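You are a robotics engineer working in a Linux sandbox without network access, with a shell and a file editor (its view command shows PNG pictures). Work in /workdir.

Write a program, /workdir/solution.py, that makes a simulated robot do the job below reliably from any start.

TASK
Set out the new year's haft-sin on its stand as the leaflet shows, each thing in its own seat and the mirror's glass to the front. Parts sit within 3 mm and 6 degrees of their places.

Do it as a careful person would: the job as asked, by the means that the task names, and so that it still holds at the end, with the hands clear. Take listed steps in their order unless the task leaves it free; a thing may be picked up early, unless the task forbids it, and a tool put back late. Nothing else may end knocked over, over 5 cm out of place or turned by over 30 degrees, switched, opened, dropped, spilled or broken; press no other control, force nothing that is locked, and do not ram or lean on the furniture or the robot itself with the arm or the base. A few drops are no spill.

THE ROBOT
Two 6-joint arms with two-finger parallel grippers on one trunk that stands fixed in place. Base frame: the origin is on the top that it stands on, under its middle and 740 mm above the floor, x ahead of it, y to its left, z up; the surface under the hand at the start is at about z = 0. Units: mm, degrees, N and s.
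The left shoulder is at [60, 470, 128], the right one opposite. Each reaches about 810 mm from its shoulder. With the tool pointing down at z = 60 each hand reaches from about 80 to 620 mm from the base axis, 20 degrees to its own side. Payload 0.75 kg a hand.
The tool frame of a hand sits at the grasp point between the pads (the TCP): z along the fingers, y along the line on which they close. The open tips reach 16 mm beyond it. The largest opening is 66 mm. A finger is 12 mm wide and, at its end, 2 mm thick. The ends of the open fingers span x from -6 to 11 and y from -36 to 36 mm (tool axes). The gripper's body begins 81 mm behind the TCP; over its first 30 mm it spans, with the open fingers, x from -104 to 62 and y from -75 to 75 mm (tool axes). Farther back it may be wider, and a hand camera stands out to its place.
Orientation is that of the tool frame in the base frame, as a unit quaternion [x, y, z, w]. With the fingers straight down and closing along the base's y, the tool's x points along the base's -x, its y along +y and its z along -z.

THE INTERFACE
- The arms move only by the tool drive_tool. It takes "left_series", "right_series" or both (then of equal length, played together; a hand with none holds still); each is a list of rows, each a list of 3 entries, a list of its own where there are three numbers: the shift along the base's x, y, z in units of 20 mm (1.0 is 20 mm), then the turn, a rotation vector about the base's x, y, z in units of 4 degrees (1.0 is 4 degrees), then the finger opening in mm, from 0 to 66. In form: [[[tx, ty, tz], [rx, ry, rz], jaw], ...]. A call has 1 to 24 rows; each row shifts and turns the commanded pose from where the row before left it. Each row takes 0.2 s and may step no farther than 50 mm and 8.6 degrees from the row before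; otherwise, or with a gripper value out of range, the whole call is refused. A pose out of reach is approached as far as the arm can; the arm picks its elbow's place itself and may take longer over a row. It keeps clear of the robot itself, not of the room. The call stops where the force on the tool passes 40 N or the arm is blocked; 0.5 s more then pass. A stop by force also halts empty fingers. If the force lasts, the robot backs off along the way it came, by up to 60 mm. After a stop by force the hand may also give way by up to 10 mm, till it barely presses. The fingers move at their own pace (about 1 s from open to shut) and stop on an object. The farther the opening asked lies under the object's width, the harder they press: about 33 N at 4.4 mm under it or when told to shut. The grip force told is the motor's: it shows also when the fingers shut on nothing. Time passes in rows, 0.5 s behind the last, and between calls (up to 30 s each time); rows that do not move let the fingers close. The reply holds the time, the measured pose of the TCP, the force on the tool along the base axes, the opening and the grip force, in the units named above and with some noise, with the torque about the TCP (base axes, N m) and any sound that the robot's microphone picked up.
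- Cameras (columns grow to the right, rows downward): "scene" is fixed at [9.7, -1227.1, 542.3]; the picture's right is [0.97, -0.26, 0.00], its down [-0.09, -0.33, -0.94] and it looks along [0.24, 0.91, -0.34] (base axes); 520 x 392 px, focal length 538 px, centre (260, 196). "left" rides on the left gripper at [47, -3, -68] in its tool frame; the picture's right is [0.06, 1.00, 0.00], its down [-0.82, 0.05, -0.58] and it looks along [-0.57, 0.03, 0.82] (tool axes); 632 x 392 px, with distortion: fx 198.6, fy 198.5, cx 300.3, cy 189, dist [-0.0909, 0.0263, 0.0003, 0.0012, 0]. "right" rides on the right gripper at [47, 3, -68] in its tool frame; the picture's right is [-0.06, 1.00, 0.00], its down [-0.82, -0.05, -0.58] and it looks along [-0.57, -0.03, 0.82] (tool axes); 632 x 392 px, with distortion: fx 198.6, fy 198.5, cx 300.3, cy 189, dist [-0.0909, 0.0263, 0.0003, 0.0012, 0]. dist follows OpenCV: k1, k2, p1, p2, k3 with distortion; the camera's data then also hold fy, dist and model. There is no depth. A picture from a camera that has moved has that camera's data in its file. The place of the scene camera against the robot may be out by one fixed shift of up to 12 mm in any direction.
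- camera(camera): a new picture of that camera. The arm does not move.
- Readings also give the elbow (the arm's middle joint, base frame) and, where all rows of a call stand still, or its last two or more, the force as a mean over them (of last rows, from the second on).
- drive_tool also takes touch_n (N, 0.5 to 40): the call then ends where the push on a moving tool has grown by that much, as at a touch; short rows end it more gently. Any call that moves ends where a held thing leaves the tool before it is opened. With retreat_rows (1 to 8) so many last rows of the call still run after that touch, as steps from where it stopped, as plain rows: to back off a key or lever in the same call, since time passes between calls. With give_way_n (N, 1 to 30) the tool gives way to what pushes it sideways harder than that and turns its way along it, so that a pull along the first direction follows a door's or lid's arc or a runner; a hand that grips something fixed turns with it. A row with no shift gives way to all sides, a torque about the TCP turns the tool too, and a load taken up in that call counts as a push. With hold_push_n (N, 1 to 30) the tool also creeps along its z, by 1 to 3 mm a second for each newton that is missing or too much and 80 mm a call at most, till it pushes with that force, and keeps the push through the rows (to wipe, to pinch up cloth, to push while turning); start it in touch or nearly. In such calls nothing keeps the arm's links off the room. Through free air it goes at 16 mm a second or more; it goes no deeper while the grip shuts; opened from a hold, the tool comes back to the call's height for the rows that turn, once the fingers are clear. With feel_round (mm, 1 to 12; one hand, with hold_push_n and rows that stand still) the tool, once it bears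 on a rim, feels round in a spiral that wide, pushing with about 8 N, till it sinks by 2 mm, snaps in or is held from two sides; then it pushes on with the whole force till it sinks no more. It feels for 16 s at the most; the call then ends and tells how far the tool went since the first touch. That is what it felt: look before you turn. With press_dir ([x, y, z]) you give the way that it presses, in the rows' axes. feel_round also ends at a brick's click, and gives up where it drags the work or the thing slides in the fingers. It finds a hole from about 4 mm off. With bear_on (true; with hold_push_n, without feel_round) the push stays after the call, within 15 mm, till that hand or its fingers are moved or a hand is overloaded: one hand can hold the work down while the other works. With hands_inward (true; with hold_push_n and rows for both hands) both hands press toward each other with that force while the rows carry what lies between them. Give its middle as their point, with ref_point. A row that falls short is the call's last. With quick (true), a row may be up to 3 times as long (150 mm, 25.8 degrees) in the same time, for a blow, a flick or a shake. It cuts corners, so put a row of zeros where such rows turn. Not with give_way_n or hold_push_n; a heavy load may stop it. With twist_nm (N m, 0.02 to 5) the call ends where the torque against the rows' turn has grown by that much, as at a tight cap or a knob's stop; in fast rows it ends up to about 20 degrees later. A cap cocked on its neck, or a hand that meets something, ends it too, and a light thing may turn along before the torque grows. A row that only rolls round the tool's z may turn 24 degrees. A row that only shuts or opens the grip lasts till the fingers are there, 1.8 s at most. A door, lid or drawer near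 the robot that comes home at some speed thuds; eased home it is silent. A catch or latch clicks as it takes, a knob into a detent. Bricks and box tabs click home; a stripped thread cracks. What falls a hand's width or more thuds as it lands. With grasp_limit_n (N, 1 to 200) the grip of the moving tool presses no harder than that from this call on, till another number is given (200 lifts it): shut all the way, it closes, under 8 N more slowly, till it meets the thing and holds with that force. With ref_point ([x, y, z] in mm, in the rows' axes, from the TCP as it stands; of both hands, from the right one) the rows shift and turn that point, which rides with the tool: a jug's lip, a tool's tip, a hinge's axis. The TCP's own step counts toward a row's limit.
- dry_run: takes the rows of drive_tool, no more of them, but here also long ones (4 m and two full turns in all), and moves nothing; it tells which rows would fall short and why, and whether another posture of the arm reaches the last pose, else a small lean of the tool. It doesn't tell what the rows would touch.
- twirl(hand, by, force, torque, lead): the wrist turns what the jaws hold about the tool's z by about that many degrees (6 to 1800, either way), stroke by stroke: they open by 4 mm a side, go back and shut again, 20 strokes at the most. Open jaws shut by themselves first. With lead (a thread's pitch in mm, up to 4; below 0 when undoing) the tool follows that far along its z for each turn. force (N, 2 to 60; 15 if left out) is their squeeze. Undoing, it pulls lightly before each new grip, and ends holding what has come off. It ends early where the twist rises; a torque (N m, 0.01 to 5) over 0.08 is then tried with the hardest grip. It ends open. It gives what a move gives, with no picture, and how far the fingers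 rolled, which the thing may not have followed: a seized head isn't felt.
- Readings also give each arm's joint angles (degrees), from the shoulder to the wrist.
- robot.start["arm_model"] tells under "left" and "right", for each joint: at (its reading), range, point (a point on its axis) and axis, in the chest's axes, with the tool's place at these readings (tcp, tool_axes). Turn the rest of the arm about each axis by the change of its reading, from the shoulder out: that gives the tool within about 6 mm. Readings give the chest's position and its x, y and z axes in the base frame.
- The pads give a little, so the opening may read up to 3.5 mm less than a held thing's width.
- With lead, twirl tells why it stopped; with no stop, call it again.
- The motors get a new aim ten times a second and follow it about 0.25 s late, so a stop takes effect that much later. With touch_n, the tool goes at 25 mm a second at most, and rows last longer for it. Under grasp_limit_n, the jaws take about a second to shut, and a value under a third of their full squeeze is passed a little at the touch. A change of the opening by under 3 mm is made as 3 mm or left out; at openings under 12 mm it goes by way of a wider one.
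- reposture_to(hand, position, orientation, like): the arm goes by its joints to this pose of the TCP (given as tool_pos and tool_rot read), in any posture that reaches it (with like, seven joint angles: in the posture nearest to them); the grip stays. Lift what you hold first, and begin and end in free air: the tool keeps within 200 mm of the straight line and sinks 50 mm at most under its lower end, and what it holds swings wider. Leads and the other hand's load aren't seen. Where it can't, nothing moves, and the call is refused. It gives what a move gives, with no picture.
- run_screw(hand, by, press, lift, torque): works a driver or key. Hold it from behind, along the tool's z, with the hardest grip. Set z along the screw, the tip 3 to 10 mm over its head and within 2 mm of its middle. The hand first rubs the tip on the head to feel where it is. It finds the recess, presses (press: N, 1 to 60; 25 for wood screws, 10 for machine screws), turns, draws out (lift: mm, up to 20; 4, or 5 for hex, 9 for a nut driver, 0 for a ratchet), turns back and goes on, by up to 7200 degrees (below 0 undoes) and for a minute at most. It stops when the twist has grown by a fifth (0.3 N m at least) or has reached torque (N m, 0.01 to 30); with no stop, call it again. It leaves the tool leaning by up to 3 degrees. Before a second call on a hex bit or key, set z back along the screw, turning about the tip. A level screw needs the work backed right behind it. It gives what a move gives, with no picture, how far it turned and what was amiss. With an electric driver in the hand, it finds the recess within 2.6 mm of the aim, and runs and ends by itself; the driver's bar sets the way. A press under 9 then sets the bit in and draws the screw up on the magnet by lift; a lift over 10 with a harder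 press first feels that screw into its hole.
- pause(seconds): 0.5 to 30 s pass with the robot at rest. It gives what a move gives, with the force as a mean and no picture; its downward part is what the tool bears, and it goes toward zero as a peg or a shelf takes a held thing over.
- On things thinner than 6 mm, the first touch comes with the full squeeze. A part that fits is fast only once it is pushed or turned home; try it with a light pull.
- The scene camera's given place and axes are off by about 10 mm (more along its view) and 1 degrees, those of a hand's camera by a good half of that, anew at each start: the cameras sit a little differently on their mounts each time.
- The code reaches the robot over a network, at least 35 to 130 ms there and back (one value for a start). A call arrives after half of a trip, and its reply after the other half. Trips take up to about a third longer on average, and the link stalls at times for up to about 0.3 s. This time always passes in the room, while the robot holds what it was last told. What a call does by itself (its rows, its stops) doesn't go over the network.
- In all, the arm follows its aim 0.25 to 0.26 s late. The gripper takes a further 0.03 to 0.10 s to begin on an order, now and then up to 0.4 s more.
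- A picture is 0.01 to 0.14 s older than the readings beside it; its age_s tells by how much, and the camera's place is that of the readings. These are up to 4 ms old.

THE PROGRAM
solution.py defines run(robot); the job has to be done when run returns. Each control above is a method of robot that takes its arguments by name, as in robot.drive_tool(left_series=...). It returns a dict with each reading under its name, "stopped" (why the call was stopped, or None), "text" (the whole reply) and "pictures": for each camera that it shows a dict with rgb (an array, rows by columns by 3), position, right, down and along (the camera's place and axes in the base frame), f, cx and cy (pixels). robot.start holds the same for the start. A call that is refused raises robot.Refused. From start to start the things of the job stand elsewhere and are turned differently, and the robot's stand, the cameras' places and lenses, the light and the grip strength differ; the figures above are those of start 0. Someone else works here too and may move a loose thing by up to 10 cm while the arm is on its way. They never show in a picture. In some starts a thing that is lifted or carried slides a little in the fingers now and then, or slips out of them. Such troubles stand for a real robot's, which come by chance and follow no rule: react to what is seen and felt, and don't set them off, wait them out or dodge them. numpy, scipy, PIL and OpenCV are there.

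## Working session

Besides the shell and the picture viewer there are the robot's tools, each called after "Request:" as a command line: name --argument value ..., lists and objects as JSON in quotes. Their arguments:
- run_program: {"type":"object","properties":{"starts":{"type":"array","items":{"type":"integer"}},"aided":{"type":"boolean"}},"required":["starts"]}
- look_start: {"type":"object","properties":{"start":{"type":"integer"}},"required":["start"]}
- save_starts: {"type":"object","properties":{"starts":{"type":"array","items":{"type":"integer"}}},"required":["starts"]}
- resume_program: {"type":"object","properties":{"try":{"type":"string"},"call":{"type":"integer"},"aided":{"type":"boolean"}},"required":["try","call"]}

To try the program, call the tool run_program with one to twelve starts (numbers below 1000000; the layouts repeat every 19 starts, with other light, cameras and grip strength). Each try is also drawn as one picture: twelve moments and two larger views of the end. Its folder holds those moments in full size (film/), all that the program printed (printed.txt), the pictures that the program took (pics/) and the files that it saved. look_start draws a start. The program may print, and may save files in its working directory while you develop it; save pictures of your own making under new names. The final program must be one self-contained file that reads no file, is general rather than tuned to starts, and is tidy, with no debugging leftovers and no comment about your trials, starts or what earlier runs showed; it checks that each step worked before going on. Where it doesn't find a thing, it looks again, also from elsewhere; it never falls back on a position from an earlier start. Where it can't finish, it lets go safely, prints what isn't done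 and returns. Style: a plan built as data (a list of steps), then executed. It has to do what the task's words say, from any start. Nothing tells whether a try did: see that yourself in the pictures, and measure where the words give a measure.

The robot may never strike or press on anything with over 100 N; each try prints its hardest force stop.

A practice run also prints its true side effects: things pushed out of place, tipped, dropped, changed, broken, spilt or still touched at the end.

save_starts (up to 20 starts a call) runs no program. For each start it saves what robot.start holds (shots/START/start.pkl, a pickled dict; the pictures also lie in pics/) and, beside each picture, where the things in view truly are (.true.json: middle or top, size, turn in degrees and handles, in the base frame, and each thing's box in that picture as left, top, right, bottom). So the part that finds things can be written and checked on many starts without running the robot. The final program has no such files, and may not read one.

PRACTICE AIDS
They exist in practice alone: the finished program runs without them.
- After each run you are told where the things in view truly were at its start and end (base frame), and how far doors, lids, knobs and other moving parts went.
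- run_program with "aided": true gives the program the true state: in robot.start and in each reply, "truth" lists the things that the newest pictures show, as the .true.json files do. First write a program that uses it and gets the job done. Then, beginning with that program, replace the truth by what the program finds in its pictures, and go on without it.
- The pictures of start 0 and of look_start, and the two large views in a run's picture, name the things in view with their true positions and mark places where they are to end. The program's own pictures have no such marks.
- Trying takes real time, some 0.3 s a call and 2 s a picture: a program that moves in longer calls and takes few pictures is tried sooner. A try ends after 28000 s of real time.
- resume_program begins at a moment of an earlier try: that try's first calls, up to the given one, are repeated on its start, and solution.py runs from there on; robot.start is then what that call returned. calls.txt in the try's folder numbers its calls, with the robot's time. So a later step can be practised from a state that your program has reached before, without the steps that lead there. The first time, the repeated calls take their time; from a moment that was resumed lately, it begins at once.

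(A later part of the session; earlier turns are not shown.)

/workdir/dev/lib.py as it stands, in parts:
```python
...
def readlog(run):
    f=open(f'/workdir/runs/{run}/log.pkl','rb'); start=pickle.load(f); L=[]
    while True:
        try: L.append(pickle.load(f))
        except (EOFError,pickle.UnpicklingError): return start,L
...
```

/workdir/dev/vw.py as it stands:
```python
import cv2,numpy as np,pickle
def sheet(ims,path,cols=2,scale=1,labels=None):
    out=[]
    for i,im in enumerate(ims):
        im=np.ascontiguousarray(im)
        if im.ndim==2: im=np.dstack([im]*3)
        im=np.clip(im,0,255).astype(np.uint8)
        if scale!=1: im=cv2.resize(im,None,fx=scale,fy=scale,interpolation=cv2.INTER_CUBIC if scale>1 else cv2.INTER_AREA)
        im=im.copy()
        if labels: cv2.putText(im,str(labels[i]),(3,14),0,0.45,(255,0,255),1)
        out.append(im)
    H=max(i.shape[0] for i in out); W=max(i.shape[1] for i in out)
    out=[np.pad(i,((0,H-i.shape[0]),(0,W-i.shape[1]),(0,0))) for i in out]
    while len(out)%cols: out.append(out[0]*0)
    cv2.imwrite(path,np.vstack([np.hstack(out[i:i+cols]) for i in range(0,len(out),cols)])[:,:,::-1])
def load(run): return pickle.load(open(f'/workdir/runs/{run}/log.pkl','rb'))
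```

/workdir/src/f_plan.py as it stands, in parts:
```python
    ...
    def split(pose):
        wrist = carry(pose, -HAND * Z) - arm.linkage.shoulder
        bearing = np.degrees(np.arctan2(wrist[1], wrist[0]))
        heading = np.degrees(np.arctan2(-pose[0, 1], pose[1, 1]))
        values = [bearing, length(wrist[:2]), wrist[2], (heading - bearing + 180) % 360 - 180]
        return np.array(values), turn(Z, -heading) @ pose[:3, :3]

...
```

```bash
cd /workdir; cat src/i_job.py
```

```text
# ------------------------------------------------------------------- the job

@dataclass(eq=False)
class Step:
    """One thing to set out, on the stand or in what an earlier step has set there."""
    name: str
    kind: Kind
    place: tuple      # of its foot
    depth: float      # how far that is under the seat's rim
    snug: bool = True
    base: str = None


def in_board(name, kind, x, y):
    return Step(name, kind, (x, y, BOARD_TOP - SEAT_DEPTH), SEAT_DEPTH)


PLAN = [
    Step("left candlestick", STICK, (BACK_ROW, STICK_Y, STEP_TOP - SEAT_DEPTH), SEAT_DEPTH),
    Step("right candlestick", STICK, (BACK_ROW, -STICK_Y, STEP_TOP - SEAT_DEPTH), SEAT_DEPTH),
    Step("left candle", CANDLE, (0, 0, 51.5), 15, base="left candlestick"),
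    Step("right candle", CANDLE, (0, 0, 51.5), 15, base="right candlestick"),
    Step("mirror", MIRROR, (BACK_ROW, 0, STEP_TOP - 13.5), 13.5),
    in_board("oleaster bowl", OLEASTER_BOWL, MIDDLE_ROW, -76),
    in_board("sprout bowl", SPROUT_BOWL, MIDDLE_ROW, 0),
    in_board("pudding bowl", PUDDING_BOWL, MIDDLE_ROW, 76),
    Step("blue egg", BLUE_EGG, (0, -CUP_Y, 29), 10.5, snug=False),
    Step("red egg", RED_EGG, (0, CUP_Y, 29), 10.5, snug=False),
    in_board("purple bowl", PURPLE_BOWL, FRONT_ROW, -114),
    in_board("coin bowl", COIN_BOWL, FRONT_ROW, -38),
    in_board("yellow bowl", YELLOW_BOWL, FRONT_ROW, 38),
    in_board("sumac bowl", SUMAC_BOWL, FRONT_ROW, 114),
    Step("garlic", GARLIC, (0, 0, 11.5), 22.7, snug=False, base="purple bowl"),
    Step("apple", APPLE, (0, 0, 11.5), 22.7, snug=False, base="yellow bowl"),
]
STEPS = {step.name: step for step in PLAN}

ROUNDS = 3                        # through the plan, while something is left to do
TURNS = 3                         # for a step in a round, as its thing may have to make room for another
ATTEMPTS = 9                      # to move one thing, each with a new grip
RELAY = ((70, 180), (-130, 131))  # where one arm may set a thing down for the other
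RELAY_COST = 7.0


class Job(Handler):
    """Works through the plan, and gets over what goes wrong."""

    def __init__(self, robot):
        super().__init__(robot)
        self.done = {}     # the things that sit in their seats, by the names of the steps
        self.shunned = []  # (thing, arm, grip) that came to nothing

    def seat(self, step):
        """A step's seat; a loose one is midway between where the plan and its base have it."""
        base = self.done.get(step.base)
        pose = (self.seat(STEPS[step.base]).pose if step.base else self.stand) @ frame(step.place)
        if base:
            pose = shifted(pose, (carry(base.pose, step.place) - pose[:3, 3]) * (1 if step.snug else 0.5))
        return Seat(pose, step.depth, step.snug, base)

    def thing_for(self, step):
        """The nearest thing of a step's kind that isn't set out yet."""
        if step.kind in self.missing():
            self.search_table()
        loose = [t for t in self.things if t.kind is step.kind and t not in self.done.values()]
        place = self.seat(step).pose[:3, 3]
        return min(loose, key=lambda thing: length(thing.place - place), default=None)

    def free_spots(self, thing, room, count):
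        """The roomiest places between the arms, with at least some room round them."""
        places = grid(*RELAY, 22)
        spare = clearance(places[:, None] + Z * 10, room, self.clutter(thing)[1:])
        order = np.argsort(abs(places[:, 1]) / 10 - spare.clip(0, 40))
        return places[order[spare[order] > 6][:count]]

    def stops(self, thing):
        """Where a thing can be stood for a while."""
        if thing.kind.stands:
            return [Seat(frame(place)) for place in self.free_spots(thing, thing.kind.radius, 5)]
        return [Seat(thing.home, 15, True)] if thing.home is not None and thing.home[2, 2] > 0.99 else []

    def beds(self, thing, tilt):
        """Ways to lay a thing down on its side."""
        kind = thing.kind
        return [Seat(shifted(kind.resting(turn(Z, heading) @ turn(Y, tilt)), place))
                for place in self.free_spots(thing, max(kind.radius, kind.height / 2), 1)
                for heading in range(0, 360, 45)]

    def choose(self, thing, seat, direct):
        """(arm, grip, where to) for the best way to bring a thing to, or toward, its seat; or None."""
        here = self.whereabouts(thing)

        def costs(where, start=here):
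            grip, price = grips(thing.kind, start)
            return np.array([self.stances_at(arm, thing, where, grip)[1] + price / 2 for arm in self.arms])

        def cheapest(start, ends):
            return min((costs(start, start) + costs(end, start)).min() for end in ends)

        take, stops, grip = costs(here), self.stops(thing), grips(thing.kind, here)[0]
        for failed, arm, held in self.shunned:
            take[self.arms.index(arm)] += 5 * (failed is thing) * (length(offset(grip, held)[:, 3:], axis=1) < 12)
        ways = [(take + costs(seat), seat)] if direct and not (thing.toppled and thing.kind.stands) else []
        if all(cost.min() > RELAY_COST for cost, _ in ways) and (thing.toppled or thing.kind.stands):
            ways += [(take + costs(stop) + RELAY_COST + cheapest(stop, [seat]), stop) for stop in stops]
        if all(cost.min() > 3 * RELAY_COST for cost, _ in ways) and thing.toppled:
            ends = stops[:2] if thing.kind.stands else stops + [seat]
            ways += [(take + costs(bed) + 3 * RELAY_COST + cheapest(bed, ends), bed)
                     for bed in self.beds(thing, min(angle_between(thing.pose[:3, 2], Z), 92)) if ends]
        cost, target = min(ways, key=lambda way: way[0].min(), default=(np.array(np.inf), None))
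        if np.isinf(cost.min()):
            return None
        side, number = np.unravel_index(cost.argmin(), cost.shape)
        note('choose',thing.kind.name,self.arms[side].side,cost.min(),'direct',target is seat,'lean',angle_between(grip[number][:3,2],-Z),target.pose[:3,3],target.pose[:3,2]) #D
        return self.arms[side], grip[number], target

    def move(self, thing, arm, grip, target):
        """Moves a thing with one grip; returns the arms whose cameras are then on it."""
        try:
            self.pick(arm, thing, grip)
            return self.put(arm, target)
        except Trouble as trouble:
            if not isinstance(trouble, Moved) and not arm.slipped:
                self.shunned.append((thing, arm, grip))
            raise

    def set_back(self, arm):
        """Sets the load down where it came from, or wherever else it can."""
        thing = arm.load
        homes = [Seat(thing.home)] if thing.kind.stands and thing.home[2, 2] > 0.99 else []
        for seat in homes + self.stops(thing) + self.beds(thing, 90):
            try:
                self.put(arm, seat)
                return
            except NoWay:
                continue
            except Trouble:
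                if not arm.load or arm.slipped or length((thing.middle - seat.pose[:3, 3])[:2]) > 50:
                    raise
                self.lost.append(thing)
                self.unload(arm)
                return
        raise Trouble(f"there is no place to set the {thing.kind.name} down")

    def recover(self):
        """Frees both hands after a Trouble, and looks for what has been lost."""
        for arm in self.arms:
            if arm.slipped:
                self.lost.append(arm.load)
                arm.load = None
            if not arm.load and arm.jaw == 0:
                arm.set_jaw(arm.opening + 12)
            if clearance(*body_balls(arm, arm.joints[None], arm.opening), self.obstacles(arm)) < 12:
                arm.glide(shifted(arm.tool, Z * 35), pace=6, free=False)
            if arm.load:
                self.set_back(arm)
        while self.lost:
            self.find_again(self.lost.pop())

    def make_room(self, thing, seat):
        """Takes a neighbour of a thing to a free spot, a loose one if that will do; tells whether one has gone."""
        def helps(others):
            trial = copy.copy(self)
            trial.things = [t for t in self.things if t not in others]
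            return bool(trial.choose(thing, seat, direct=True))

        def bother(other):
            return length(other.middle - thing.middle) + 40 * (other in done.values()) - 100 * helps([other])

        done = self.done
        fixed = [thing, seat.base] + [self.seat(STEPS[name]).base for name in done]
        near = [t for t in self.things if t.kind.stands and t not in fixed and length(t.middle - thing.middle) < 110]
        for other in sorted(near, key=bother) if helps(near) else []:
            place, self.done = other.middle, {name: t for name, t in done.items() if t is not other}
            self.perform(next(step for step in PLAN[::-1] if step.kind is other.kind), direct=False)
            if length(other.middle - place) > 10:
                return True
        self.done = done
        return False

    def fell_home(self, step):
        """Whether a step's thing, lost over its seat and seen nowhere else, has fallen into that seat."""
        seat = self.seat(step)
        for thing in self.vanished:
            near = length((thing.place - seat.pose[:3, 3])[:2]) < 60
            if thing.kind is step.kind and near and self.check([], thing, seat):
                self.vanished.remove(thing)
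                self.things.append(thing)
                self.done[step.name] = thing
                return True
        return False

    def perform(self, step, direct=True):
        """Brings a step's thing to its seat, or else only to a free spot."""
        note('STEP',step.name,direct) #D
        troubled = False
        for _ in range(ATTEMPTS):
            try:
                if troubled:
                    self.recover()
                    if self.fell_home(step):
                        return
                troubled, thing, seat = False, self.thing_for(step), self.seat(step)
                way = thing and self.choose(thing, seat, direct)
                if thing and not way and direct and self.make_room(thing, seat):
                    continue
                if not way:
                    note('TROUBLE','no way' if thing else 'not found') #D
                    print(f"{step.name}: " + ("neither hand has room for it" if thing else "it isn't to be seen"))
                    return
                watchers = self.move(thing, *way)
                if way[-1] is seat:
                    if not self.check(watchers, thing, seat):
                        raise Trouble(f"the {thing.kind.name} doesn't sit right")
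                    self.done[step.name] = thing
                if step.name in self.done or not direct:
                    return
            except Trouble as trouble:
                note('TROUBLE',trouble) #D
                print(f"{step.name}: {trouble}")
                troubled = True
        with suppress(Trouble):
            self.recover()

    def behind_stand(self, step):
        """Whether the candles and the mirror, once set out, would bar the way to a step's thing."""
        places = [carry(inverse(self.stand), t.place) for t in self.things if t.kind is step.kind]
        return step.kind.stands and step.kind is not STICK and any(x > 108 and abs(y) < 190 for x, y, _ in places)

    def review(self):
        """Looks at all that is set out once more, and strikes off what doesn't sit."""
        note('STEP','review') #D
        views = [self.look_by_stand(arm) for arm in self.visit(carry(self.stand, Z * 40), (220, 260), 2)]
        for name, thing in list(self.done.items()):
            seat, pose = self.seat(STEPS[name]), thing.pose
            if not self.sits(views, thing, seat):
                thing.pose = pose
                if not self.check([], thing, seat):
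                    note('STRUCK',name) #D
                    del self.done[name]

    def is_due(self, step):
        return step.name not in self.done and step.base in (None, *self.done)

    def work(self):
        self.survey()
        for step in filter(self.behind_stand, PLAN):
            self.perform(step, direct=False)
        for _ in range(ROUNDS):
            turns = dict.fromkeys(PLAN, TURNS)
            while step := next((step for step in PLAN if turns[step] and self.is_due(step)), None):
                self.perform(step)
                turns[step] = turns[step] - 1 if step.name in self.done else 0
                if any(arm.load for arm in self.arms):
                    raise Trouble("a hand can't be freed")
            self.review()
            if len(self.done) == len(PLAN):
                return

    def finish(self):
        """Lets go of what is still held, as low as can be, and takes the hands away."""
        for arm in self.arms:
            with suppress(Trouble):
                if arm.load:
                    self.unload(arm)
        for arm in self.arms * 2:
            with suppress(Trouble):
                self.park(arm)


def run(robot):
    job = Job(robot)
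    try:
        job.work()
    except (Trouble, robot.Refused) as trouble:
        print(f"Giving up: {trouble}")
    job.finish()
    left = [step.name for step in PLAN if step.name not in job.done]
    print("Not done: " + ", ".join(left) if left else "The haft-sin is set out.")
```

```bash
cd /workdir; grep -h '  found' runs/03[0-9]*/dbg.txt runs/040*/dbg.txt | awk '{print $NF, $0}' | sort -n | head -30; grep -h '  found' runs/03[0-9]*/dbg.txt runs/040*/dbg.txt | wc -l; cat dev/fake.py | head -120; cat dev/lib.py
```

```text
0.15 500/947   found mirror [ 444.32 -164.3     0.28] 0.15
0.15 614/1168   found mirror [ 440.74 -163.34    4.11] 0.15
0.15 854/1642   found mirror [ 439.9  -164.39    4.62] 0.15
0.15 890/1658   found apple [560.65 631.44   3.03] 0.15
0.15 968/1863   found mirror [ 441.96 -162.81    4.3 ] 0.15
0.16 1274/2905   found garlic [ 325.5  -642.23    0.71] 0.16
0.16 386/726   found mirror [ 439.2  -161.78    4.12] 0.16
0.16 443/836   found mirror [ 441.97 -162.13    3.43] 0.16
0.16 557/1056   found mirror [ 441.56 -162.59    3.56] 0.16
0.17 329/616   found mirror [ 439.25 -163.71    5.75] 0.17
0.17 671/1278   found mirror [ 440.17 -162.86    4.53] 0.17
0.17 797/1480   found apple [562.25 632.64   2.39] 0.17
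0.17 797/1531   found mirror [ 442.95 -160.1     1.26] 0.17
0.17 946/1773   found apple [442.8  118.71   2.49] 0.17
0.18 1452/3358   found garlic [ 147.21 -639.51    3.14] 0.18
0.18 728/1389   found mirror [ 439.58 -162.57    3.8 ] 0.18
0.18 911/1753   found mirror [ 445.02 -164.15    0.2 ] 0.18
0.19 229/382   found mirror [ 504.75 -182.06    4.18] 0.19
0.19 78/120   found mirror [ 501.06 -276.78    6.21] 0.19
0.24 78/120   found oleaster bowl [ 181.22 -325.75    1.39] 0.24
0.25 267/468   found mirror [ 439.03 -237.68    3.42] 0.25
0.26 78/122   found pudding bowl [ 333.56 -205.76    4.36] 0.26
0.27 258/497   found mirror [ 500.99 -266.81    4.7 ] 0.27
0.28 78/120   found purple bowl [ 334.15 -324.89    1.69] 0.28
0.30 861/1740   found garlic [ 306.09 -638.08    2.26] 0.30
0.31 78/120   found pudding bowl [ 250.48 -207.81    6.52] 0.31
0.31 78/120   found sprout bowl [263.75 238.32   4.48] 0.31
0.32 78/122   found purple bowl [ 333.65 -323.66    0.46] 0.32
0.33 78/119   found sumac bowl [ 323.88 -231.92    5.16] 0.33
0.33 78/120   found sprout bowl [116.01 288.87   2.06] 0.33
503
"""kinematic dry run of the planner over the layouts"""
import sys,time,json,glob; sys.path.insert(0,'/workdir/dev')
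import lib
from lib import *
KEY={'red egg':'red wooden','blue egg':'blue wooden','candle':'red candle'}
def layout(n):
    T={}
    for f in glob.glob(f'/workdir/shots/{n}/pics/*.true.json'):
        for t in json.load(open(f))['things']: T[(t['name'],*t['centre'][:2])]=t
    T=list(T.values())
    try: T=json.load(open('/workdir/dev/layouts.json'))[str(n)]
    except Exception: pass
    things=[Thing(k,frame((*t['centre'][:2],max(t['foot_top_z'][0],0)))) for t in T for k in KINDS if KEY.get(k.name,k.name) in t['name'] and 'holder' not in t['name']]
    y0=[t.place[1]+285 for t in things if t.kind is MIRROR][0]
    return things,level_pose(336,y0,0)
class Fake:
    def __init__(s,n):
        s.start=pickle.load(open(f'/workdir/shots/{n}/start.pkl','rb')); s.rows=0
    def pause(s,**k): return s.start
    def camera(s,camera): return s.start
def send(self,commands,jaw=None,still=2,**o):
    self.jaw=self.jaw if jaw is None else min(jaw,OPEN); self.opening=self.jaw if self.jaw else (self.load.kind.width if self.load else W[0])
    self.robot.rows+=len(commands)+still+3
def steer(self,path,still=2,free=True):
    path=np.atleast_2d(path); self.joints=path[-1]; send(self,path)
W=[0]
Arm.send=send; Arm.steer=steer; Arm.look=lambda s: type('V',(),dict(tool=s.tool,joints=s.joints))()
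Arm.reposture=lambda s,p:setattr(s,'adrift',False)
def watch(s,v,t,*a,**k): W[0]=t.kind.width; return True
def watch_load(s,arm,v,*a): arm.load.pose=arm.tool@arm.grip; return True
Job.watch=watch; Job.watch_neighbours=lambda *a:None; Job.watch_load=watch_load; Job.look_by_stand=lambda s,a:a.look(); Job.check=lambda *a:True; Job.sits=lambda *a:True; Job.unhidden=lambda *a:None
Job.press_home=lambda s,arm,w,seat,bottom:(arm.lower(arm.grip[:3,3],bottom),True)[1]
Job.search_table=lambda s:None; Job.survey=lambda s:None
lib.measure=lambda looks,kind,guess,*a,**k:Fit(guess,None,100,1.)
lib.truth=lambda *a:''
log=[]
lib.note=lambda *a:log.append(a)
lib.print=lambda *a:None
if __name__=='__main__':
  for n in map(int,sys.argv[2:]):
      t0=time.time(); R=Fake(n); J=Job(R); J.things,J.stand=layout(n); J.surveyed=True; out=[]; log.clear()
      J.holders=[slab(t.pose,*HOLDERS[t.kind]) for t in J.things if t.kind in HOLDERS]
      for arm in J.arms: arm.joints=arm.joints_for(J.aside(arm))
      nm=len(J.missing())
      try: J.work()
      except Trouble as e: print('GIVE UP',e)
      J.finish(); cur=''
      for l in log:
          if l[0]=='STEP': out.append('  '+l[1][:7]+':'); cur=l[1]
          if l[0]=='choose': out.append('%s%.0f/%.0f>'%(l[2][0],l[3],l[7]))
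          if l[0]=='TROUBLE': out.append(' !!%s '%l[1])
          if l[0]=='  route' and l[2]<-.5: out.append(' sp%.0f'%l[2])
          if sys.argv[1] in cur: print(*[("%.2f"%x if isinstance(x,(float,np.floating)) else x) for x in l])
      print(n,'y0',J.stand[1,3],'miss',nm,'undone',16-len(J.done),'%.0fs cpu, %d s sim |'%(time.time()-t0,R.rows*.2),''.join(out),flush=True)
import glob,pickle,warnings,numpy as np
for f in sorted(glob.glob('/workdir/src/[a-z]_*.py')): exec(compile(open(f).read(),f,'exec'),globals())
from vw import sheet,load
from replay import Player,End
def note(*a):
    if LOUD[0]: print(*[("%.2f"%x if isinstance(x,(float,np.floating)) else x) for x in a])
LOUD=[True]
np.set_printoptions(precision=2,suppress=True,linewidth=200)
def mkview(l):
    v=View(l['pic'],None,l['o'][l['side']+'_opening']); p,R,tp,tR=l['cam']; v.pose=frame(p,R); v.tool=frame(tp,tR); return v
def show(view,items=(),box=None,sc=2,gam=1,free=None):
    im=(255*np.clip(view.tones@inverse(TONES)*.8,0,1)**gam).astype(np.uint8)
    x0,y0,x1,y1=(0,0,*view.size) if box is None else [int(a) for a in box]
    im=cv2.warpAffine(im,np.array([[sc,0,-x0*sc],[0,sc,-y0*sc]],float),(int((x1-x0)*sc),int((y1-y0)*sc)),flags=cv2.INTER_CUBIC)
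    for k,(shape,pose) in enumerate(items):
        P,n,pc=view.outline(shape,pose,view.inside if free is None else free)
        for u in view.project(carry(pose,P)) if len(P) else []:
            a=np.rint((u-[x0,y0])*sc).astype(int)
            if 0<=a[0]<im.shape[1] and 0<=a[1]<im.shape[0]: im[a[1]:a[1]+(2 if sc>1.5 else 1),a[0]:a[0]+(2 if sc>1.5 else 1)]=(0,255,0) if pc[0].colour not in('green','teal') else (255,0,255)
    return im
def around(view,P,half_mm):
    c=view.project(np.array(P,float)); h=half_mm*198/max(20,carry(inverse(view.pose),np.array(P,float))[2]); return [c[0]-h,c[1]-h,c[0]+h,c[1]+h],h
def shapefit(make,par,obs,spread,iters=(4,3,3,2,2,2),fixed=(),psig=3.):
    """obs: dicts with looks, pose; make(par,ob)->shape.  Refines par and the poses together."""
    par=dict(par); keys=[k for k in par if k not in fixed]; p0=dict(par)
    for ob in obs: ob.setdefault('anchor',ob['pose'].copy())
    def dist(view,shape,pose,idx,pts):
        flat=[p for s in shape for p in [s]+s.decals]; H={id(p):px for p,px,_ in view.hulls(shape,pose)}; out=np.zeros(len(pts))
        for i in np.unique(idx):
            px=H.get(id(flat[i]))
            if px is None: continue
            s=np.roll(px,-1,0)-px; L=length(s,axis=1); g=L>1e-6; n=s[g,::-1]*[1,-1]/L[g,None]
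            out[idx==i]=(pts[idx==i]@n.T-(px[g]*n).sum(1)).max(1)
        return out
    for reach in iters:
        Hs=np.eye(len(keys))/psig**2; bs=np.array([(p0[k]-par[k]) for k in keys])/psig**2; errs=[]
        for ob in obs:
            sh=make(par,ob); flat=[p for s in sh for p in [s]+s.decals]; M=[]
            for view,free in ob['looks']:
                P,n,pc=view.outline(sh,ob['pose'],free)
                if not len(P): continue
                px=view.project(carry(ob['pose'],P)); d,st=view.edges(px,n,np.array([p.dark for p in pc]),reach)
                M.append((view,np.array([flat.index(p) for p in pc]),px+n*d[:,None],np.minimum(st/.12,1)))
            ob['sol']=None
            if not M: continue
            f=lambda s,T:np.concatenate([dist(v,s,T,i,p) for v,i,p,w in M])
            e=f(sh,ob['pose']); W=np.concatenate([m[3] for m in M])/(1+(e/(.3*reach))**2)**2; errs.append(e); ob['share']=(abs(e)<.9).mean()
            J=np.stack([(f(sh,nudged(ob['pose'],d*.05))-e)/.05 for d in np.eye(6)],1)
            Jg=np.stack([(f(make({**par,k:par[k]+.05},ob),ob['pose'])-e)/.05 for k in keys],1)
            Pr=np.diag(1/np.square(ob.get('spread',spread))); Ai=inverse(J.T@(J*W[:,None])+Pr); B=J.T@(Jg*W[:,None]); b=-J.T@(W*e)+Pr@offset(ob['anchor'],ob['pose'])
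            Hs+=Jg.T@(Jg*W[:,None])-B.T@Ai@B; bs+=-Jg.T@(W*e)-B.T@Ai@b; ob['sol']=(Ai,B,b)
        dg=np.linalg.solve(Hs,bs)
        for k,x in zip(keys,dg): par[k]+=x
        for ob in obs:
            if ob['sol']: Ai,B,b=ob['sol']; ob['pose']=nudged(ob['pose'],Ai@(b-B@dg))
    e=np.concatenate(errs); sd=np.sqrt(np.diag(inverse(Hs)))
    print('share %.2f med %.2f'%((abs(e)<.9).mean(),np.median(abs(e))),' '.join('%s=%.2f(%.1f)'%(k,par[k],s) for k,s in zip(keys,sd)))
    return par
def readlog(run):
    f=open(f'/workdir/runs/{run}/log.pkl','rb'); start=pickle.load(f); L=[]
    while True:
        try: L.append(pickle.load(f))
        except (EOFError,pickle.UnpicklingError): return start,L
def q6(o,side): return np.array(o[side+'_joint angles'])[[0,1,3,4,5,6]]
def tool_read(o,side): return frame(o[side+'_tool_pos'],Rotation.from_quat(o[side+'_tool_rot']).as_matrix())
import re,copy
class Past:
    """views of a recorded run, located with the calibration that it found"""
    def __init__(s,run):
        s.P=P=Player(run); s.arms={k:Arm(P,k) for k in ('left','right')}; s.txt=t=open(P.dir+'/dbg.txt').read()
        m=list(re.finditer(r'calibrated \[([^\]]*)\][^\n]*\n *\[\[([^\]]*)\]\s*\[([^\]]*)\]',t))[-1]; n=lambda x:np.array(x.split(),float)
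        s.stand=level_pose(*n(m[1])); s.arms['left'].flaws=n(m[2]); s.arms['right'].flaws=n(m[3]); s.states={}
        try:
            f=open(P.dir+'/state.pkl','rb')
            while True: k,v=pickle.load(f); s.states[k]=v
        except (EOFError,FileNotFoundError,pickle.UnpicklingError): pass
    def calls(s,pat): return [int(l.split('/')[0]) for l in s.txt.splitlines() if re.search(pat,l)]
    def view(s,call):
        k=call-1; n,kw,o=s.P.L[k]; assert n=='camera',n; side=kw['camera']; arm=s.arms[side]; p=o['pictures'][side]; p=dict(p,rgb=cv2.imread(p['file'])[:,:,::-1].copy())
        j=k
        while side+'_opening' not in s.P.L[j][2]: j-=1
        v=arm.locate(View(p,arm.linkage.solve(camera_pose(p)@inverse(arm.mount)),s.P.L[j][2][side+'_opening'])); v.arm=arm; v.truth=o.get('truth'); return v
    def close(s,call):
        v=s.view(call); v.pose,v.tool=v.arm.eye(),np.eye(4); return v
def nums(l,k): return np.array(re.findall(r'\[([^\]]*)\]',l)[k].split(),float)
def crop(v,items,P,half,size=300,**k):
    box,h=around(v,P,half); return show(v,items,box,size/2/h,**k)
def dump(a): pass
def truth(*a): return ''
class Rec: last={'left_finger_force':0,'right_finger_force':0}
def job_at(A,call):
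    S=A.states[call]; J=Job.__new__(Job); J.arms=list(A.arms.values()); J.stand=S['stand']; J.surveyed=True; J.holders=S.get('holders',[]); J.lost=[]; J.vanished=[]; J.shunned=[]
    J.things=[Thing(next(k for k in KINDS if k.name==n),p) for n,p in S['things']]; J.done={k:J.things[i] for k,i in S['done'].items()}
    for a,d in zip(J.arms,S['arms']): a.__dict__.update(d); a.load=None if d['load'] is None else J.things[d['load']]
    return J
```

```bash
cd /workdir; cat dev/build.py dev/ed.py dev/steps.py dev/ends.py; cat dev/x_regrip.py; cat dev/x_slip.py; ls dev; df -h /workdir | tail -1
```

```text
import glob,sys,re
src=''.join(open(f).read() for f in sorted(glob.glob('/workdir/src/[a-z]_*.py')))
if sys.argv[1]=='final':
    src=''.join(l for l in src.splitlines(True) if not l.rstrip().endswith('#D'))
else:
    src+='\n\n'+open('/workdir/dev/rec.py').read()+open('/workdir/dev/resume.py').read()
    if sys.argv[1]!='dev': src+='\n\n'+open(sys.argv[1]).read()
    src+='\n\nrun=recorded(run)\n'
open('/workdir/solution.py','w').write(src); compile(src,'solution.py','exec'); print(len(src.splitlines()),'lines')
def sub(f,a,b):
    f='/workdir/'+f; s=open(f).read(); assert s.count(a)==1,(f,a[:80],s.count(a)); open(f,'w').write(s.replace(a,b))
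"""steps.py RUN...: one line a step: seconds, picks, aims, line-ups, lowerings, verdicts"""
import sys,re,glob
for pat in sys.argv[1:]:
  for d in sorted(glob.glob('/workdir/runs/'+pat+'*')):
    t=open(d+'/dbg.txt').read(); parts=re.split(r'(?m)^(?=\d+/\d+ STEP)',t); print('==',d[14:],*re.findall(r'sightings (.*)',t)[:1],len(re.findall(' found ',parts[0])),'found',*re.findall(r'end cpu.*',t))
    for p in parts[1:]:
        ts=re.findall(r'(?m)^\d+/(\d+)',p); n=lambda w:len(re.findall(' '+w+' ',p))
        ch=re.findall(r'choose .*?(left|right) (\S+) direct.*?lean (\d+)',p)
        ck=re.findall(r'check (\S+) (\d+) (\S+) \[([^\]]*)\] \[([^\]]*)\] ?(.*)',p)
        f=lambda s:','.join('%.1f'%float(x) for x in s.split())
        print(p.split('\n')[0].split('STEP ')[1][:9].ljust(9),p.split('/')[0],'%ds'%(int(ts[-1])-int(ts[0])),'+'.join(c[0][0]+c[2] for c in ch),'a%d l%d d%d c%d k%d'%(n('aim'),n('line'),n('down'),n('caught'),n('check')),*['%s %s [%s] %s'%(c[0],c[2],f(c[4]),c[5]) for c in ck[-1:]],*re.findall(r'((?:TROUBLE|STRUCK|neighbour) .{,60})',p))
    if 'Traceback' in t: print(t[t.index('Traceback'):][-900:])
"""ends.py RUNPAT: true end errors by thing over aided runs"""
import sys,glob; sys.path.insert(0,'/workdir/dev')
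from lib import *
E={}
for pat in sys.argv[1:]:
  for d in sorted(glob.glob('/workdir/runs/'+pat+'*')):
    start,L=readlog(d[14:])
    if 'truth' not in start or 'STEP review' not in open(d+'/dbg.txt').read(): continue
    T={}
    for n,kw,o in L[-16:]:
        tr=o.get('truth'); tr=tr.get('things') if isinstance(tr,dict) else tr
        for t in tr or []: T[(t['name'],t['centre'][1]>0 if 'candle' in t['name'] else 0)]=t
    y0={9:-40,1:110,5:110,10:110,4:60,6:60}.get(int(d.split('start')[1])%19,10)
    for k,t in T.items():
        key=[s for s in PLAN if {'red egg':'red wooden','blue egg':'blue wooden','candle':'red candle'}.get(s.kind.name,s.kind.name) in t['name']]
        if not key or 'holder' in t['name']: continue
        P=[np.add(s.place if not s.base else STEPS[s.base].place,(336,y0,0))[:2] for s in key]
        e=min((np.array(t['centre'][:2])-p for p in P),key=length)
        if length(e)<8: E.setdefault(t['name'],[]).append([*e,t['tilt']])
for k,v in E.items():
    v=np.array(v); print(k.ljust(22),len(v),'mean',v.mean(0),'sd',v.std(0),'max',length(v[:,:2],axis=1).max().round(1),v[:,2].max())
    if 'apple' in k or 'garlic' in k or 'egg' in k: print('    ',' '.join('%.0f,%.0f,t%.0f'%tuple(x) for x in v))
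def run(robot):
    J=resumed(robot,'032_start54',555)
    for name in ('garlic','apple','apple','garlic','garlic','apple','garlic'):
        J.done.pop(name,None); J.perform(STEPS[name])
    J.finish()
# lets things fall out of the hand at a random row after the grip
_call=Arm.call; SL=dict(rows=None,done=set())
def call(self,control,**kw):
    key=self.side+'_series'; th=self.load
    if 'rng' not in SL: SL['rng']=np.random.default_rng(int(abs(self.robot.start['left_tool_pos'][0])*10))
    rng=SL['rng']
    if th and key in kw and th not in SL['done'] and th.kind is not MIRROR:
        if SL['rows'] is None:
            if rng.random()>.45: SL['done'].add(th); return _call(self,control,**kw)
            SL['rows']=int(rng.integers(10,36))
        rows=kw[key]
        if len(rows)>=SL['rows']:
            k=SL['rows']; SL['rows']=None; SL['done'].add(th); z=[0,0,0]
            rows=rows[:k]; w=min(th.kind.width+9,66)
            self.robot.drive_tool(**{key:rows[:-2]+[[a,b,w] for a,b,_ in rows[-2:]]})
            self.robot.drive_tool(**{key:[[z,z,w]]*2})
            r=self.robot.drive_tool(**{key:[[z,z,0]]*3}); self.read(r); self.robot.camera(camera='scene')
            note('TROUBLE','FORCED',th.kind.name,k,self.tool[:3,3],self.opening,truth(th.kind,th.pose))
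            self.command=self.holding(); self.adrift=True
            raise Trouble('forced slip')
        SL['rows']-=len(rows)
    _call(self,control,**kw)
Arm.call=call
__pycache__
ba.py
build.py
calib_off.py
cam.py
chk.py
cmdq.py
colst.py
cq.py
drv.py
ed.py
ends.py
fake.py
fake_top.py
fing.py
fing2.py
fing3.py
fr.py
jfit.py
kfit.py
kin.py
ledge.py
lib.py
mem.py
mnt.py
moved.py
noise.py
osc2.py
plan_off.py
plot.py
prof.py
pv.py
rec.py
rect.py
replay.py
resume.py
side.py
sq.sh
standfit.py
steps.py
t1.py
t2.py
t3.py
t_a65.py
t_a65b.py
t_a65c.py
t_a65d.py
t_bright.py
t_foul.py
t_fruit.py
t_gar.py
t_hunt.py
t_load.py
t_over.py
t_shares.py
t_side.py
t_side2.py
t_tray.py
t_y.py
trk.py
vw.py
x_dry.py
x_egg.py
x_fine.py
x_osc.py
x_peek.py
x_regrip.py
x_side.py
x_slip.py
x_survey.py
x_top.py
x_try.py
/dev/vda        252G  6.3G   75G   8% /
```

```bash
cd /workdir; python - <<'E'
import json,glob
for n in list(range(0,19)):
    T={}
    for f in glob.glob(f'shots/{n}/pics/*.true.json'):
        for t in json.load(open(f))['things']: T[t['name'],tuple(t['centre'][:2])]=t
    tr=[t for t in T.values() if 'tray' in t['name'] or 'stand' in t['name']]
    print(n,[(t['name'],t['centre'],t.get('size'),t.get('yaw',t.get('turn'))) for t in tr])
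    if tr:
        t0=[t for t in tr if 'tray' in t['name']]
        if t0:
            c=t0[0]['centre']
            near=[(t['name'][:14],round(min(abs(abs(t['centre'][0]-c[0])-175) if abs(t['centre'][1]-c[1])<400 else 999,abs(abs(t['centre'][1]-c[1])-380) if abs(t['centre'][0]-c[0])<195 else 999))) for t in T.values() if 'tray' not in t['name']]
            print('    ',[x for x in near if x[1]<50])
E
```

```text
0 [('haft-sin stand', [336.0, 10.0, 24.0], [336.0, 216.0, 35.0], -90.0)]
1 [('haft-sin stand', [336.0, 110.0, 24.0], [336.0, 216.0, 35.0], -90.0)]
2 []
3 []
4 []
5 []
6 [('haft-sin stand', [336.0, 60.0, 24.0], [336.0, 216.0, 35.0], -90.0)]
7 []
8 [('haft-sin stand', [336.0, 10.0, 24.0], [336.0, 216.0, 35.0], -90.0)]
9 []
10 []
11 []
12 []
13 []
14 []
15 []
16 [('haft-sin stand', [336.0, 10.0, 24.0], [336.0, 216.0, 35.0], -90.0), ('cream tray', [380.0, 10.0, 12.0], [760.0, 350.0, 24.0], -90.0)]
     [('blue coin bowl', 24), ('pink pudding b', 44), ('brass candlest', 31), ('red candle', 45), ('brass candlest', 26), ('red candle', 45)]
17 []
18 []
```

View /workdir/start0/pics/000_scene.png

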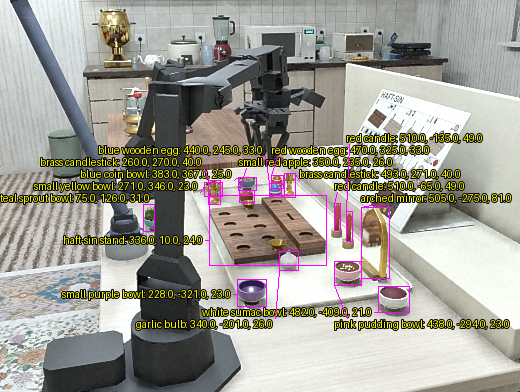

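```bash
cd /workdir/dev; cat t_tray.py | head -30; python - <<'E'
from lib import *
import os
seen={}
for d in sorted(glob.glob('/workdir/runs/0[1-4]*')):
    n=int(d.split('start')[1].split('_')[0])
    if n%19 in seen or not os.path.exists(d+'/log.pkl'): continue
    try: start,L=readlog(d[14:])
    except Exception as e: continue
    tr=st=None
    for nm,kw,o in L[:120]:
        T=o.get('truth'); T=T.get('things') if isinstance(T,dict) else T
        for t in T or []:
            if 'tray' in t['name']: tr=t
            if 'stand' in t['name']: st=t
    if tr and st: seen[n%19]=1; print(n%19,tr['centre'],tr['size'],st['centre'],[tr[k] for k in tr if 'yaw' in k or 'turn' in k])
E
```

```text
from lib import *
ims=[]
A=Past('040_start1024')
print([ (i+1) for i,(n,kw,o) in enumerate(A.P.L) if n=='camera' and 500<i<560])
for call in (503,516,518,533,535,547):
    try: v=A.view(call)
    except AssertionError: continue
    y0=A.stand[1,3]; sh=[Piece(rectangle(205,551,y0-380,y0+380,6),'any')]
    ims.append(crop(v,[(sh,np.eye(4))],(205,345,6),70,440))
sheet(ims,'../v/a.png',3)
1 [380.0, 110.0, 12.0] [760.0, 350.0, 24.0] [336.0, 110.0, 24.0] [-90.0]
8 [380.0, 10.0, 12.0] [760.0, 350.0, 24.0] [336.0, 10.0, 24.0] [-90.0]
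16 [380.0, 10.0, 12.0] [760.0, 350.0, 24.0] [336.0, 10.0, 24.0] [-90.0]
5 [380.0, 110.0, 12.0] [760.0, 350.0, 24.0] [336.0, 110.0, 24.0] [-90.0]
14 [380.0, 10.0, 12.0] [760.0, 350.0, 24.0] [336.0, 10.0, 24.0] [-90.0]
```

```bash
cd /workdir/dev; cp -r ../src ../old/src_040; (python fake.py XXX 0 1 2 3 4 5 6 7 8 9 > /tmp/f0a.txt 2>&1 &  python fake.py XXX 10 11 12 13 14 15 16 17 18 > /tmp/f0b.txt 2>&1; wait); cat /tmp/f0a.txt /tmp/f0b.txt | cut -c1-420; cat fake_top.py
```

```text
0 y0 10.0 miss 1 undone 1 13s cpu, 686 s sim |   left ca:l0/5>  right c:l7/0>r0/5>  left ca:l9/40>  right c:r1/15>  mirror:r7/30>  oleaste: !!not found   sprout :l2/10>  pudding:r7/20>  blue eg:l9/0>r2/5>  red egg:l2/5>  purple :r0/0>  coin bo:l1/10>  yellow :l0/0>  sumac b:r5/25>  garlic:r0/0>  apple:l0/0>  review:  oleaste: !!not found   review:  oleaste: !!not found   review:
1 y0 110.0 miss 1 undone 2 7s cpu, 634 s sim |   blue eg:l9/10>  left ca:l0/5>  right c: !!not found   left ca:l4/30>  mirror:r14/50>  oleaste:r1/15>  sprout :l1/10>  pudding:r9/15>l1/15>  blue eg:r2/5>  red egg:l3/5>  purple :r0/5>  coin bo:l1/0>  yellow :l0/5>  sumac b:l2/15>  garlic:r0/5>  apple:l0/5>  review:  right c: !!not found   review:  right c: !!not found   review:
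2 y0 10.0 miss 0 undone 0 8s cpu, 640 s sim |   blue eg:l14/20>  left ca:l0/5>  right c:l8/0>r1/10>  left ca:l9/40>  right c:r1/15>  mirror:r7/30>  oleaste:r1/5>  sprout :l2/20>  pudding:r7/20>  blue eg:r2/5>  red egg:l3/5>  purple :r0/0>  coin bo:l2/15>  yellow :l0/0>  sumac b:l1/15>  garlic:r0/0>  apple:l0/0>  review:
3 y0 10.0 miss 0 undone 0 17s cpu, 657 s sim |   coin bo:l9/15>  left ca:l0/5>  right c:l9/5>r2/20>  left ca:l9/40>  right c:r1/15>  mirror:r7/30>  oleaste:r1/5>  sprout :l2/10>  pudding:r7/20>  blue eg:l9/30>  red egg:l2/5>  purple :r0/0>  coin bo:r1/0>  yellow :l0/0>  sumac b:r5/25>  garlic:r0/0>  apple:l0/0>  review:
4 y0 60.0 miss 0 undone 0 9s cpu, 682 s sim |   garlic:l11/15>  left ca:l1/15>  right c:l6/30>  left ca:l6/35>  right c:r2/25>  mirror:r10/40>  oleaste:r1/15>  sprout :l1/10>  pudding:r9/10>l1/15>  blue eg:l6/25>  red egg:l2/5>  purple :r0/0>  coin bo:l2/20>  yellow :l0/0>  sumac b:r8/10>l0/5>  garlic:r0/0>  apple:l0/0>  review:
5 y0 110.0 miss 0 undone 0 6s cpu, 599 s sim |   left ca:l1/10>  right c:l3/25>  left ca:l4/30>  right c:r4/30>  mirror:r15/50>  oleaste:r2/15>  sprout :l1/10>  pudding:r8/0>l1/15>  blue eg:l4/15>  red egg:l2/5>  purple :r0/5>  coin bo:l1/0>  yellow :l0/0>  sumac b:l0/10>  garlic:r0/5>  apple:l0/0>  review:
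6 y0 60.0 miss 1 undone 1 6s cpu, 649 s sim |   left ca:l3/25>  right c:l6/30>  left ca:l6/35>  right c:r2/25>  mirror:r10/40>  oleaste:r1/15>  sprout :l1/10>  pudding:r9/10>l1/15>  blue eg:l7/25>  red egg:l2/5>  purple :r0/0>  coin bo:l1/0>  yellow :l0/0>  sumac b:l0/5>  garlic:r0/0>  apple: !!not found   review:  apple: !!not found   review:  apple: !!not found   review:
7 y0 10.0 miss 0 undone 0 8s cpu, 605 s sim |   left ca:l1/15>  right c:r8/35>  left ca:l9/40>  right c:r1/15>  mirror:r7/30>  oleaste:r1/5>  sprout :r1/20>  pudding:r7/20>  blue eg:l9/0>r2/5>  red egg:l2/5>  purple :r0/0>  coin bo:l2/10>  yellow :l0/0>  sumac b:r5/25>  garlic:r0/0>  apple:l0/0>  review:
8 y0 10.0 miss 1 undone 2 9s cpu, 667 s sim |   left ca:l5/30>  right c:l7/0>r0/5>  left ca:l9/40>  right c:r1/15>  mirror:r7/30>  oleaste:r1/5>  sprout :l2/20>  pudding:r7/20>  blue eg:l9/0>r2/5>  red egg:l2/5>  purple :r0/0>  coin bo:l2/10>  yellow : !!not found   sumac b:r5/25>  garlic:r0/0>  review:  yellow : !!not found   review:  yellow : !!not found   review:
9 y0 -40.0 miss 0 undone 0 9s cpu, 679 s sim |   sprout :r11/20>  left ca:l0/10>  right c:l8/15>r0/0>  left ca:r8/35>  right c:r0/10>  mirror:r4/20>  oleaste:r1/5>  sprout :r1/5>  pudding:r4/15>  blue eg:l9/0>r2/5>  red egg:l2/5>  purple :r0/10>  coin bo:l3/20>  yellow :l0/5>  sumac b:r2/15>  garlic:r0/0>  apple:l1/0>  review:
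10 y0 110.0 miss 0 undone 0 6s cpu, 589 s sim |   left ca:l0/5>  right c:l3/20>  left ca:l4/30>  right c:r4/30>  mirror:r16/50>  oleaste:r2/15>  sprout :l1/10>  pudding:r8/0>l1/15>  blue eg:l4/15>  red egg:l2/5>  purple :r0/5>  coin bo:l1/0>  yellow :l0/0>  sumac b:l1/15>  garlic:r0/5>  apple:l0/0>  review:
11 y0 10.0 miss 0 undone 0 12s cpu, 636 s sim |   blue eg:l10/20>  left ca:l5/30>  right c:l7/0>r0/5>  left ca:l9/40>  right c:r1/15>  mirror:r7/30>  oleaste:r1/5>  sprout :l2/20>  pudding:r7/20>  blue eg:r2/5>  red egg:l2/5>  purple :r0/0>  coin bo:l2/10>  yellow :l0/0>  sumac b:r5/25>  garlic:r0/0>  apple:l0/0>  review:
12 y0 10.0 miss 0 undone 0 14s cpu, 659 s sim |   left ca:l5/30>  right c:l7/0>r0/10>  left ca:l10/40>  right c:r1/15>  mirror:r7/30>  oleaste:r1/5>  sprout :l2/20>  pudding:r7/20>  blue eg:l9/0>r2/5>  red egg:l2/5>  purple :r0/0>  coin bo:l3/20>  yellow :l0/0>  sumac b:r5/25>  garlic:r0/0>  apple:l0/0>  review:
13 y0 10.0 miss 0 undone 0 9s cpu, 674 s sim |   garlic:l11/25>  left ca:l1/15>  right c:l8/10>r0/5>  left ca:l9/40>  right c:r1/15>  mirror:r7/30>  oleaste:r1/5>  sprout :l2/20>  pudding:l6/25>  blue eg:l9/0>r2/5>  red egg:l2/5>  purple :r0/0>  coin bo:l2/10>  yellow :l0/0>  sumac b:r6/30>  garlic:r0/0>  apple:l0/0>  review:
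14 y0 10.0 miss 0 undone 0 14s cpu, 656 s sim |   apple:l8/15>  left ca:l0/5>  right c:r6/25>  left ca:l9/40>  right c:r1/15>  mirror:r7/30>  oleaste:r1/5>  sprout :l2/20>  pudding:r7/20>  blue eg:l9/10>r2/5>  red egg:l2/5>  purple :r0/0>  coin bo:l2/10>  yellow :l0/0>  sumac b:r5/25>  garlic:r0/0>  apple:l0/0>  review:
15 y0 10.0 miss 0 undone 0 14s cpu, 650 s sim |   blue eg:l10/10>  left ca:l0/10>  right c:l8/10>r0/5>  left ca:l9/40>  right c:r1/15>  mirror:r7/30>  oleaste:r1/5>  sprout :l2/20>  pudding:r7/20>  blue eg:r2/5>  red egg:l3/5>  purple :r0/0>  coin bo:l2/15>  yellow :l0/0>  sumac b:r5/25>  garlic:r0/0>  apple:l2/5>  review:
16 y0 10.0 miss 2 undone 2 13s cpu, 598 s sim |   left ca:l1/20>  right c:l8/35>  left ca:l9/40>  right c:r1/15>  mirror:r7/30>  oleaste: !!not found   sprout :r1/20>  pudding:r7/20>  blue eg:l9/0>r2/5>  red egg:l2/5>  purple :r0/0>  coin bo:l1/5>  yellow :l0/0>  sumac b:r5/25>  garlic:r0/0>  apple: !!not found   review:  oleaste: !!not found   apple: !!not found   review:  oleaste: !!not found   apple: !!not found  
17 y0 10.0 miss 0 undone 0 8s cpu, 625 s sim |   blue eg:l9/15>  left ca:l6/30>  right c:l8/10>r1/10>  left ca:l9/40>  right c:r1/15>  mirror:r7/30>  oleaste:r1/5>  sprout :l2/20>  pudding:r7/20>  blue eg:r2/5>  red egg:l2/5>  purple :r0/0>  coin bo:l2/10>  yellow :l0/0>  sumac b:l3/20>  garlic:r0/0>  apple:l0/0>  review:
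18 y0 10.0 miss 0 undone 0 7s cpu, 603 s sim |   blue eg:l9/15>  left ca:l1/15>  right c:r5/30>  left ca:l10/40>  right c:r1/15>  mirror:r7/30>  oleaste:r1/5>  sprout :l2/20>  pudding:r7/20>  blue eg:r2/5>  red egg:l2/5>  purple :r0/0>  coin bo:l2/10>  yellow :l0/0>  sumac b:r5/25>  garlic:r0/0>  apple:l0/0>  review:
"""fake_top.py PATTERN seed0 seed1: planner on toppled things"""
from fake import *
import fake
def case(seed,pat):
    rng=np.random.default_rng(seed); n=int(rng.integers(19)); R=Fake(n); J=Job(R); J.things,J.stand=layout(n); J.surveyed=True
    J.holders=[slab(t.pose,*HOLDERS[t.kind]) for t in J.things if t.kind in HOLDERS]
    for arm in J.arms: arm.joints=arm.joints_for(J.aside(arm))
    steps=[s for s in PLAN if re.search(pat,s.name) and s.kind.round and s.kind not in J.missing()]
    if not steps: return
    step=steps[rng.integers(len(steps))]
    for s in PLAN[:PLAN.index(step)]:
        t=J.thing_for(s) or (J.things.append(Thing(s.kind,np.eye(4))) or J.things[-1]); t.pose=J.seat(s).pose; J.done[s.name]=t
    for t in J.things:
        if t not in J.done.values() and t.kind.stands and J.behind_stand(Step('',t.kind,0,0)):
            st=J.stops(t)
            if st: t.pose=st[0].pose
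    th=J.thing_for(step); th.home=th.pose; k=th.kind; rests=[r for r in k.rests() if 30<angle_between(r[:3,2],Z)<125]
    for _ in range(200):
        p=th.home[:3,3]*[1,1,0]+np.r_[rng.uniform(-70,70,2),0]; y0=J.stand[1,3]; p[2]=6*(p[0]>205 and abs(p[1]-y0)<380)
        th.pose=shifted(rests[rng.integers(len(rests))],p); b=load_balls(k)
        if p[0]<545 and clearance(carry(th.pose,b[:,:3])[None],0,J.clutter(th)[1:])[0]>1: break
    ax=th.pose[:3,2]; desc='%d L%d %s (%.0f,%.0f) tilt %.0f head %.0f'%(seed,n,step.name,*th.middle[:2],angle_between(ax,Z),np.degrees(np.arctan2(ax[1],ax[0])))
    log.clear(); t0=time.time(); J.perform(step); out=[]
    for l in log:
        if l[0]=='choose': out.append('%s%.0f/%.0f%s>'%(l[2][0],l[3],l[7],'' if l[5] else 'r' if l[9][2]>.99 else 'b'))
        if l[0]=='TROUBLE': out.append(' !!%s '%str(l[1]).replace('the ','')[:22])
        if l[0]=='  route' and l[2]<-2: out.append(' sp%.0f'%l[2])
        if VERB: print(*[("%.2f"%x if isinstance(x,(float,np.floating)) else x) for x in l])
    print('ok  ' if step.name in J.done else 'FAIL',desc,'%.0fs |'%(time.time()-t0),''.join(out)[:150],flush=True)
VERB=len(sys.argv)<4
for seed in range(int(sys.argv[2]),int(sys.argv[-1])+VERB): case(seed,sys.argv[1])
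```

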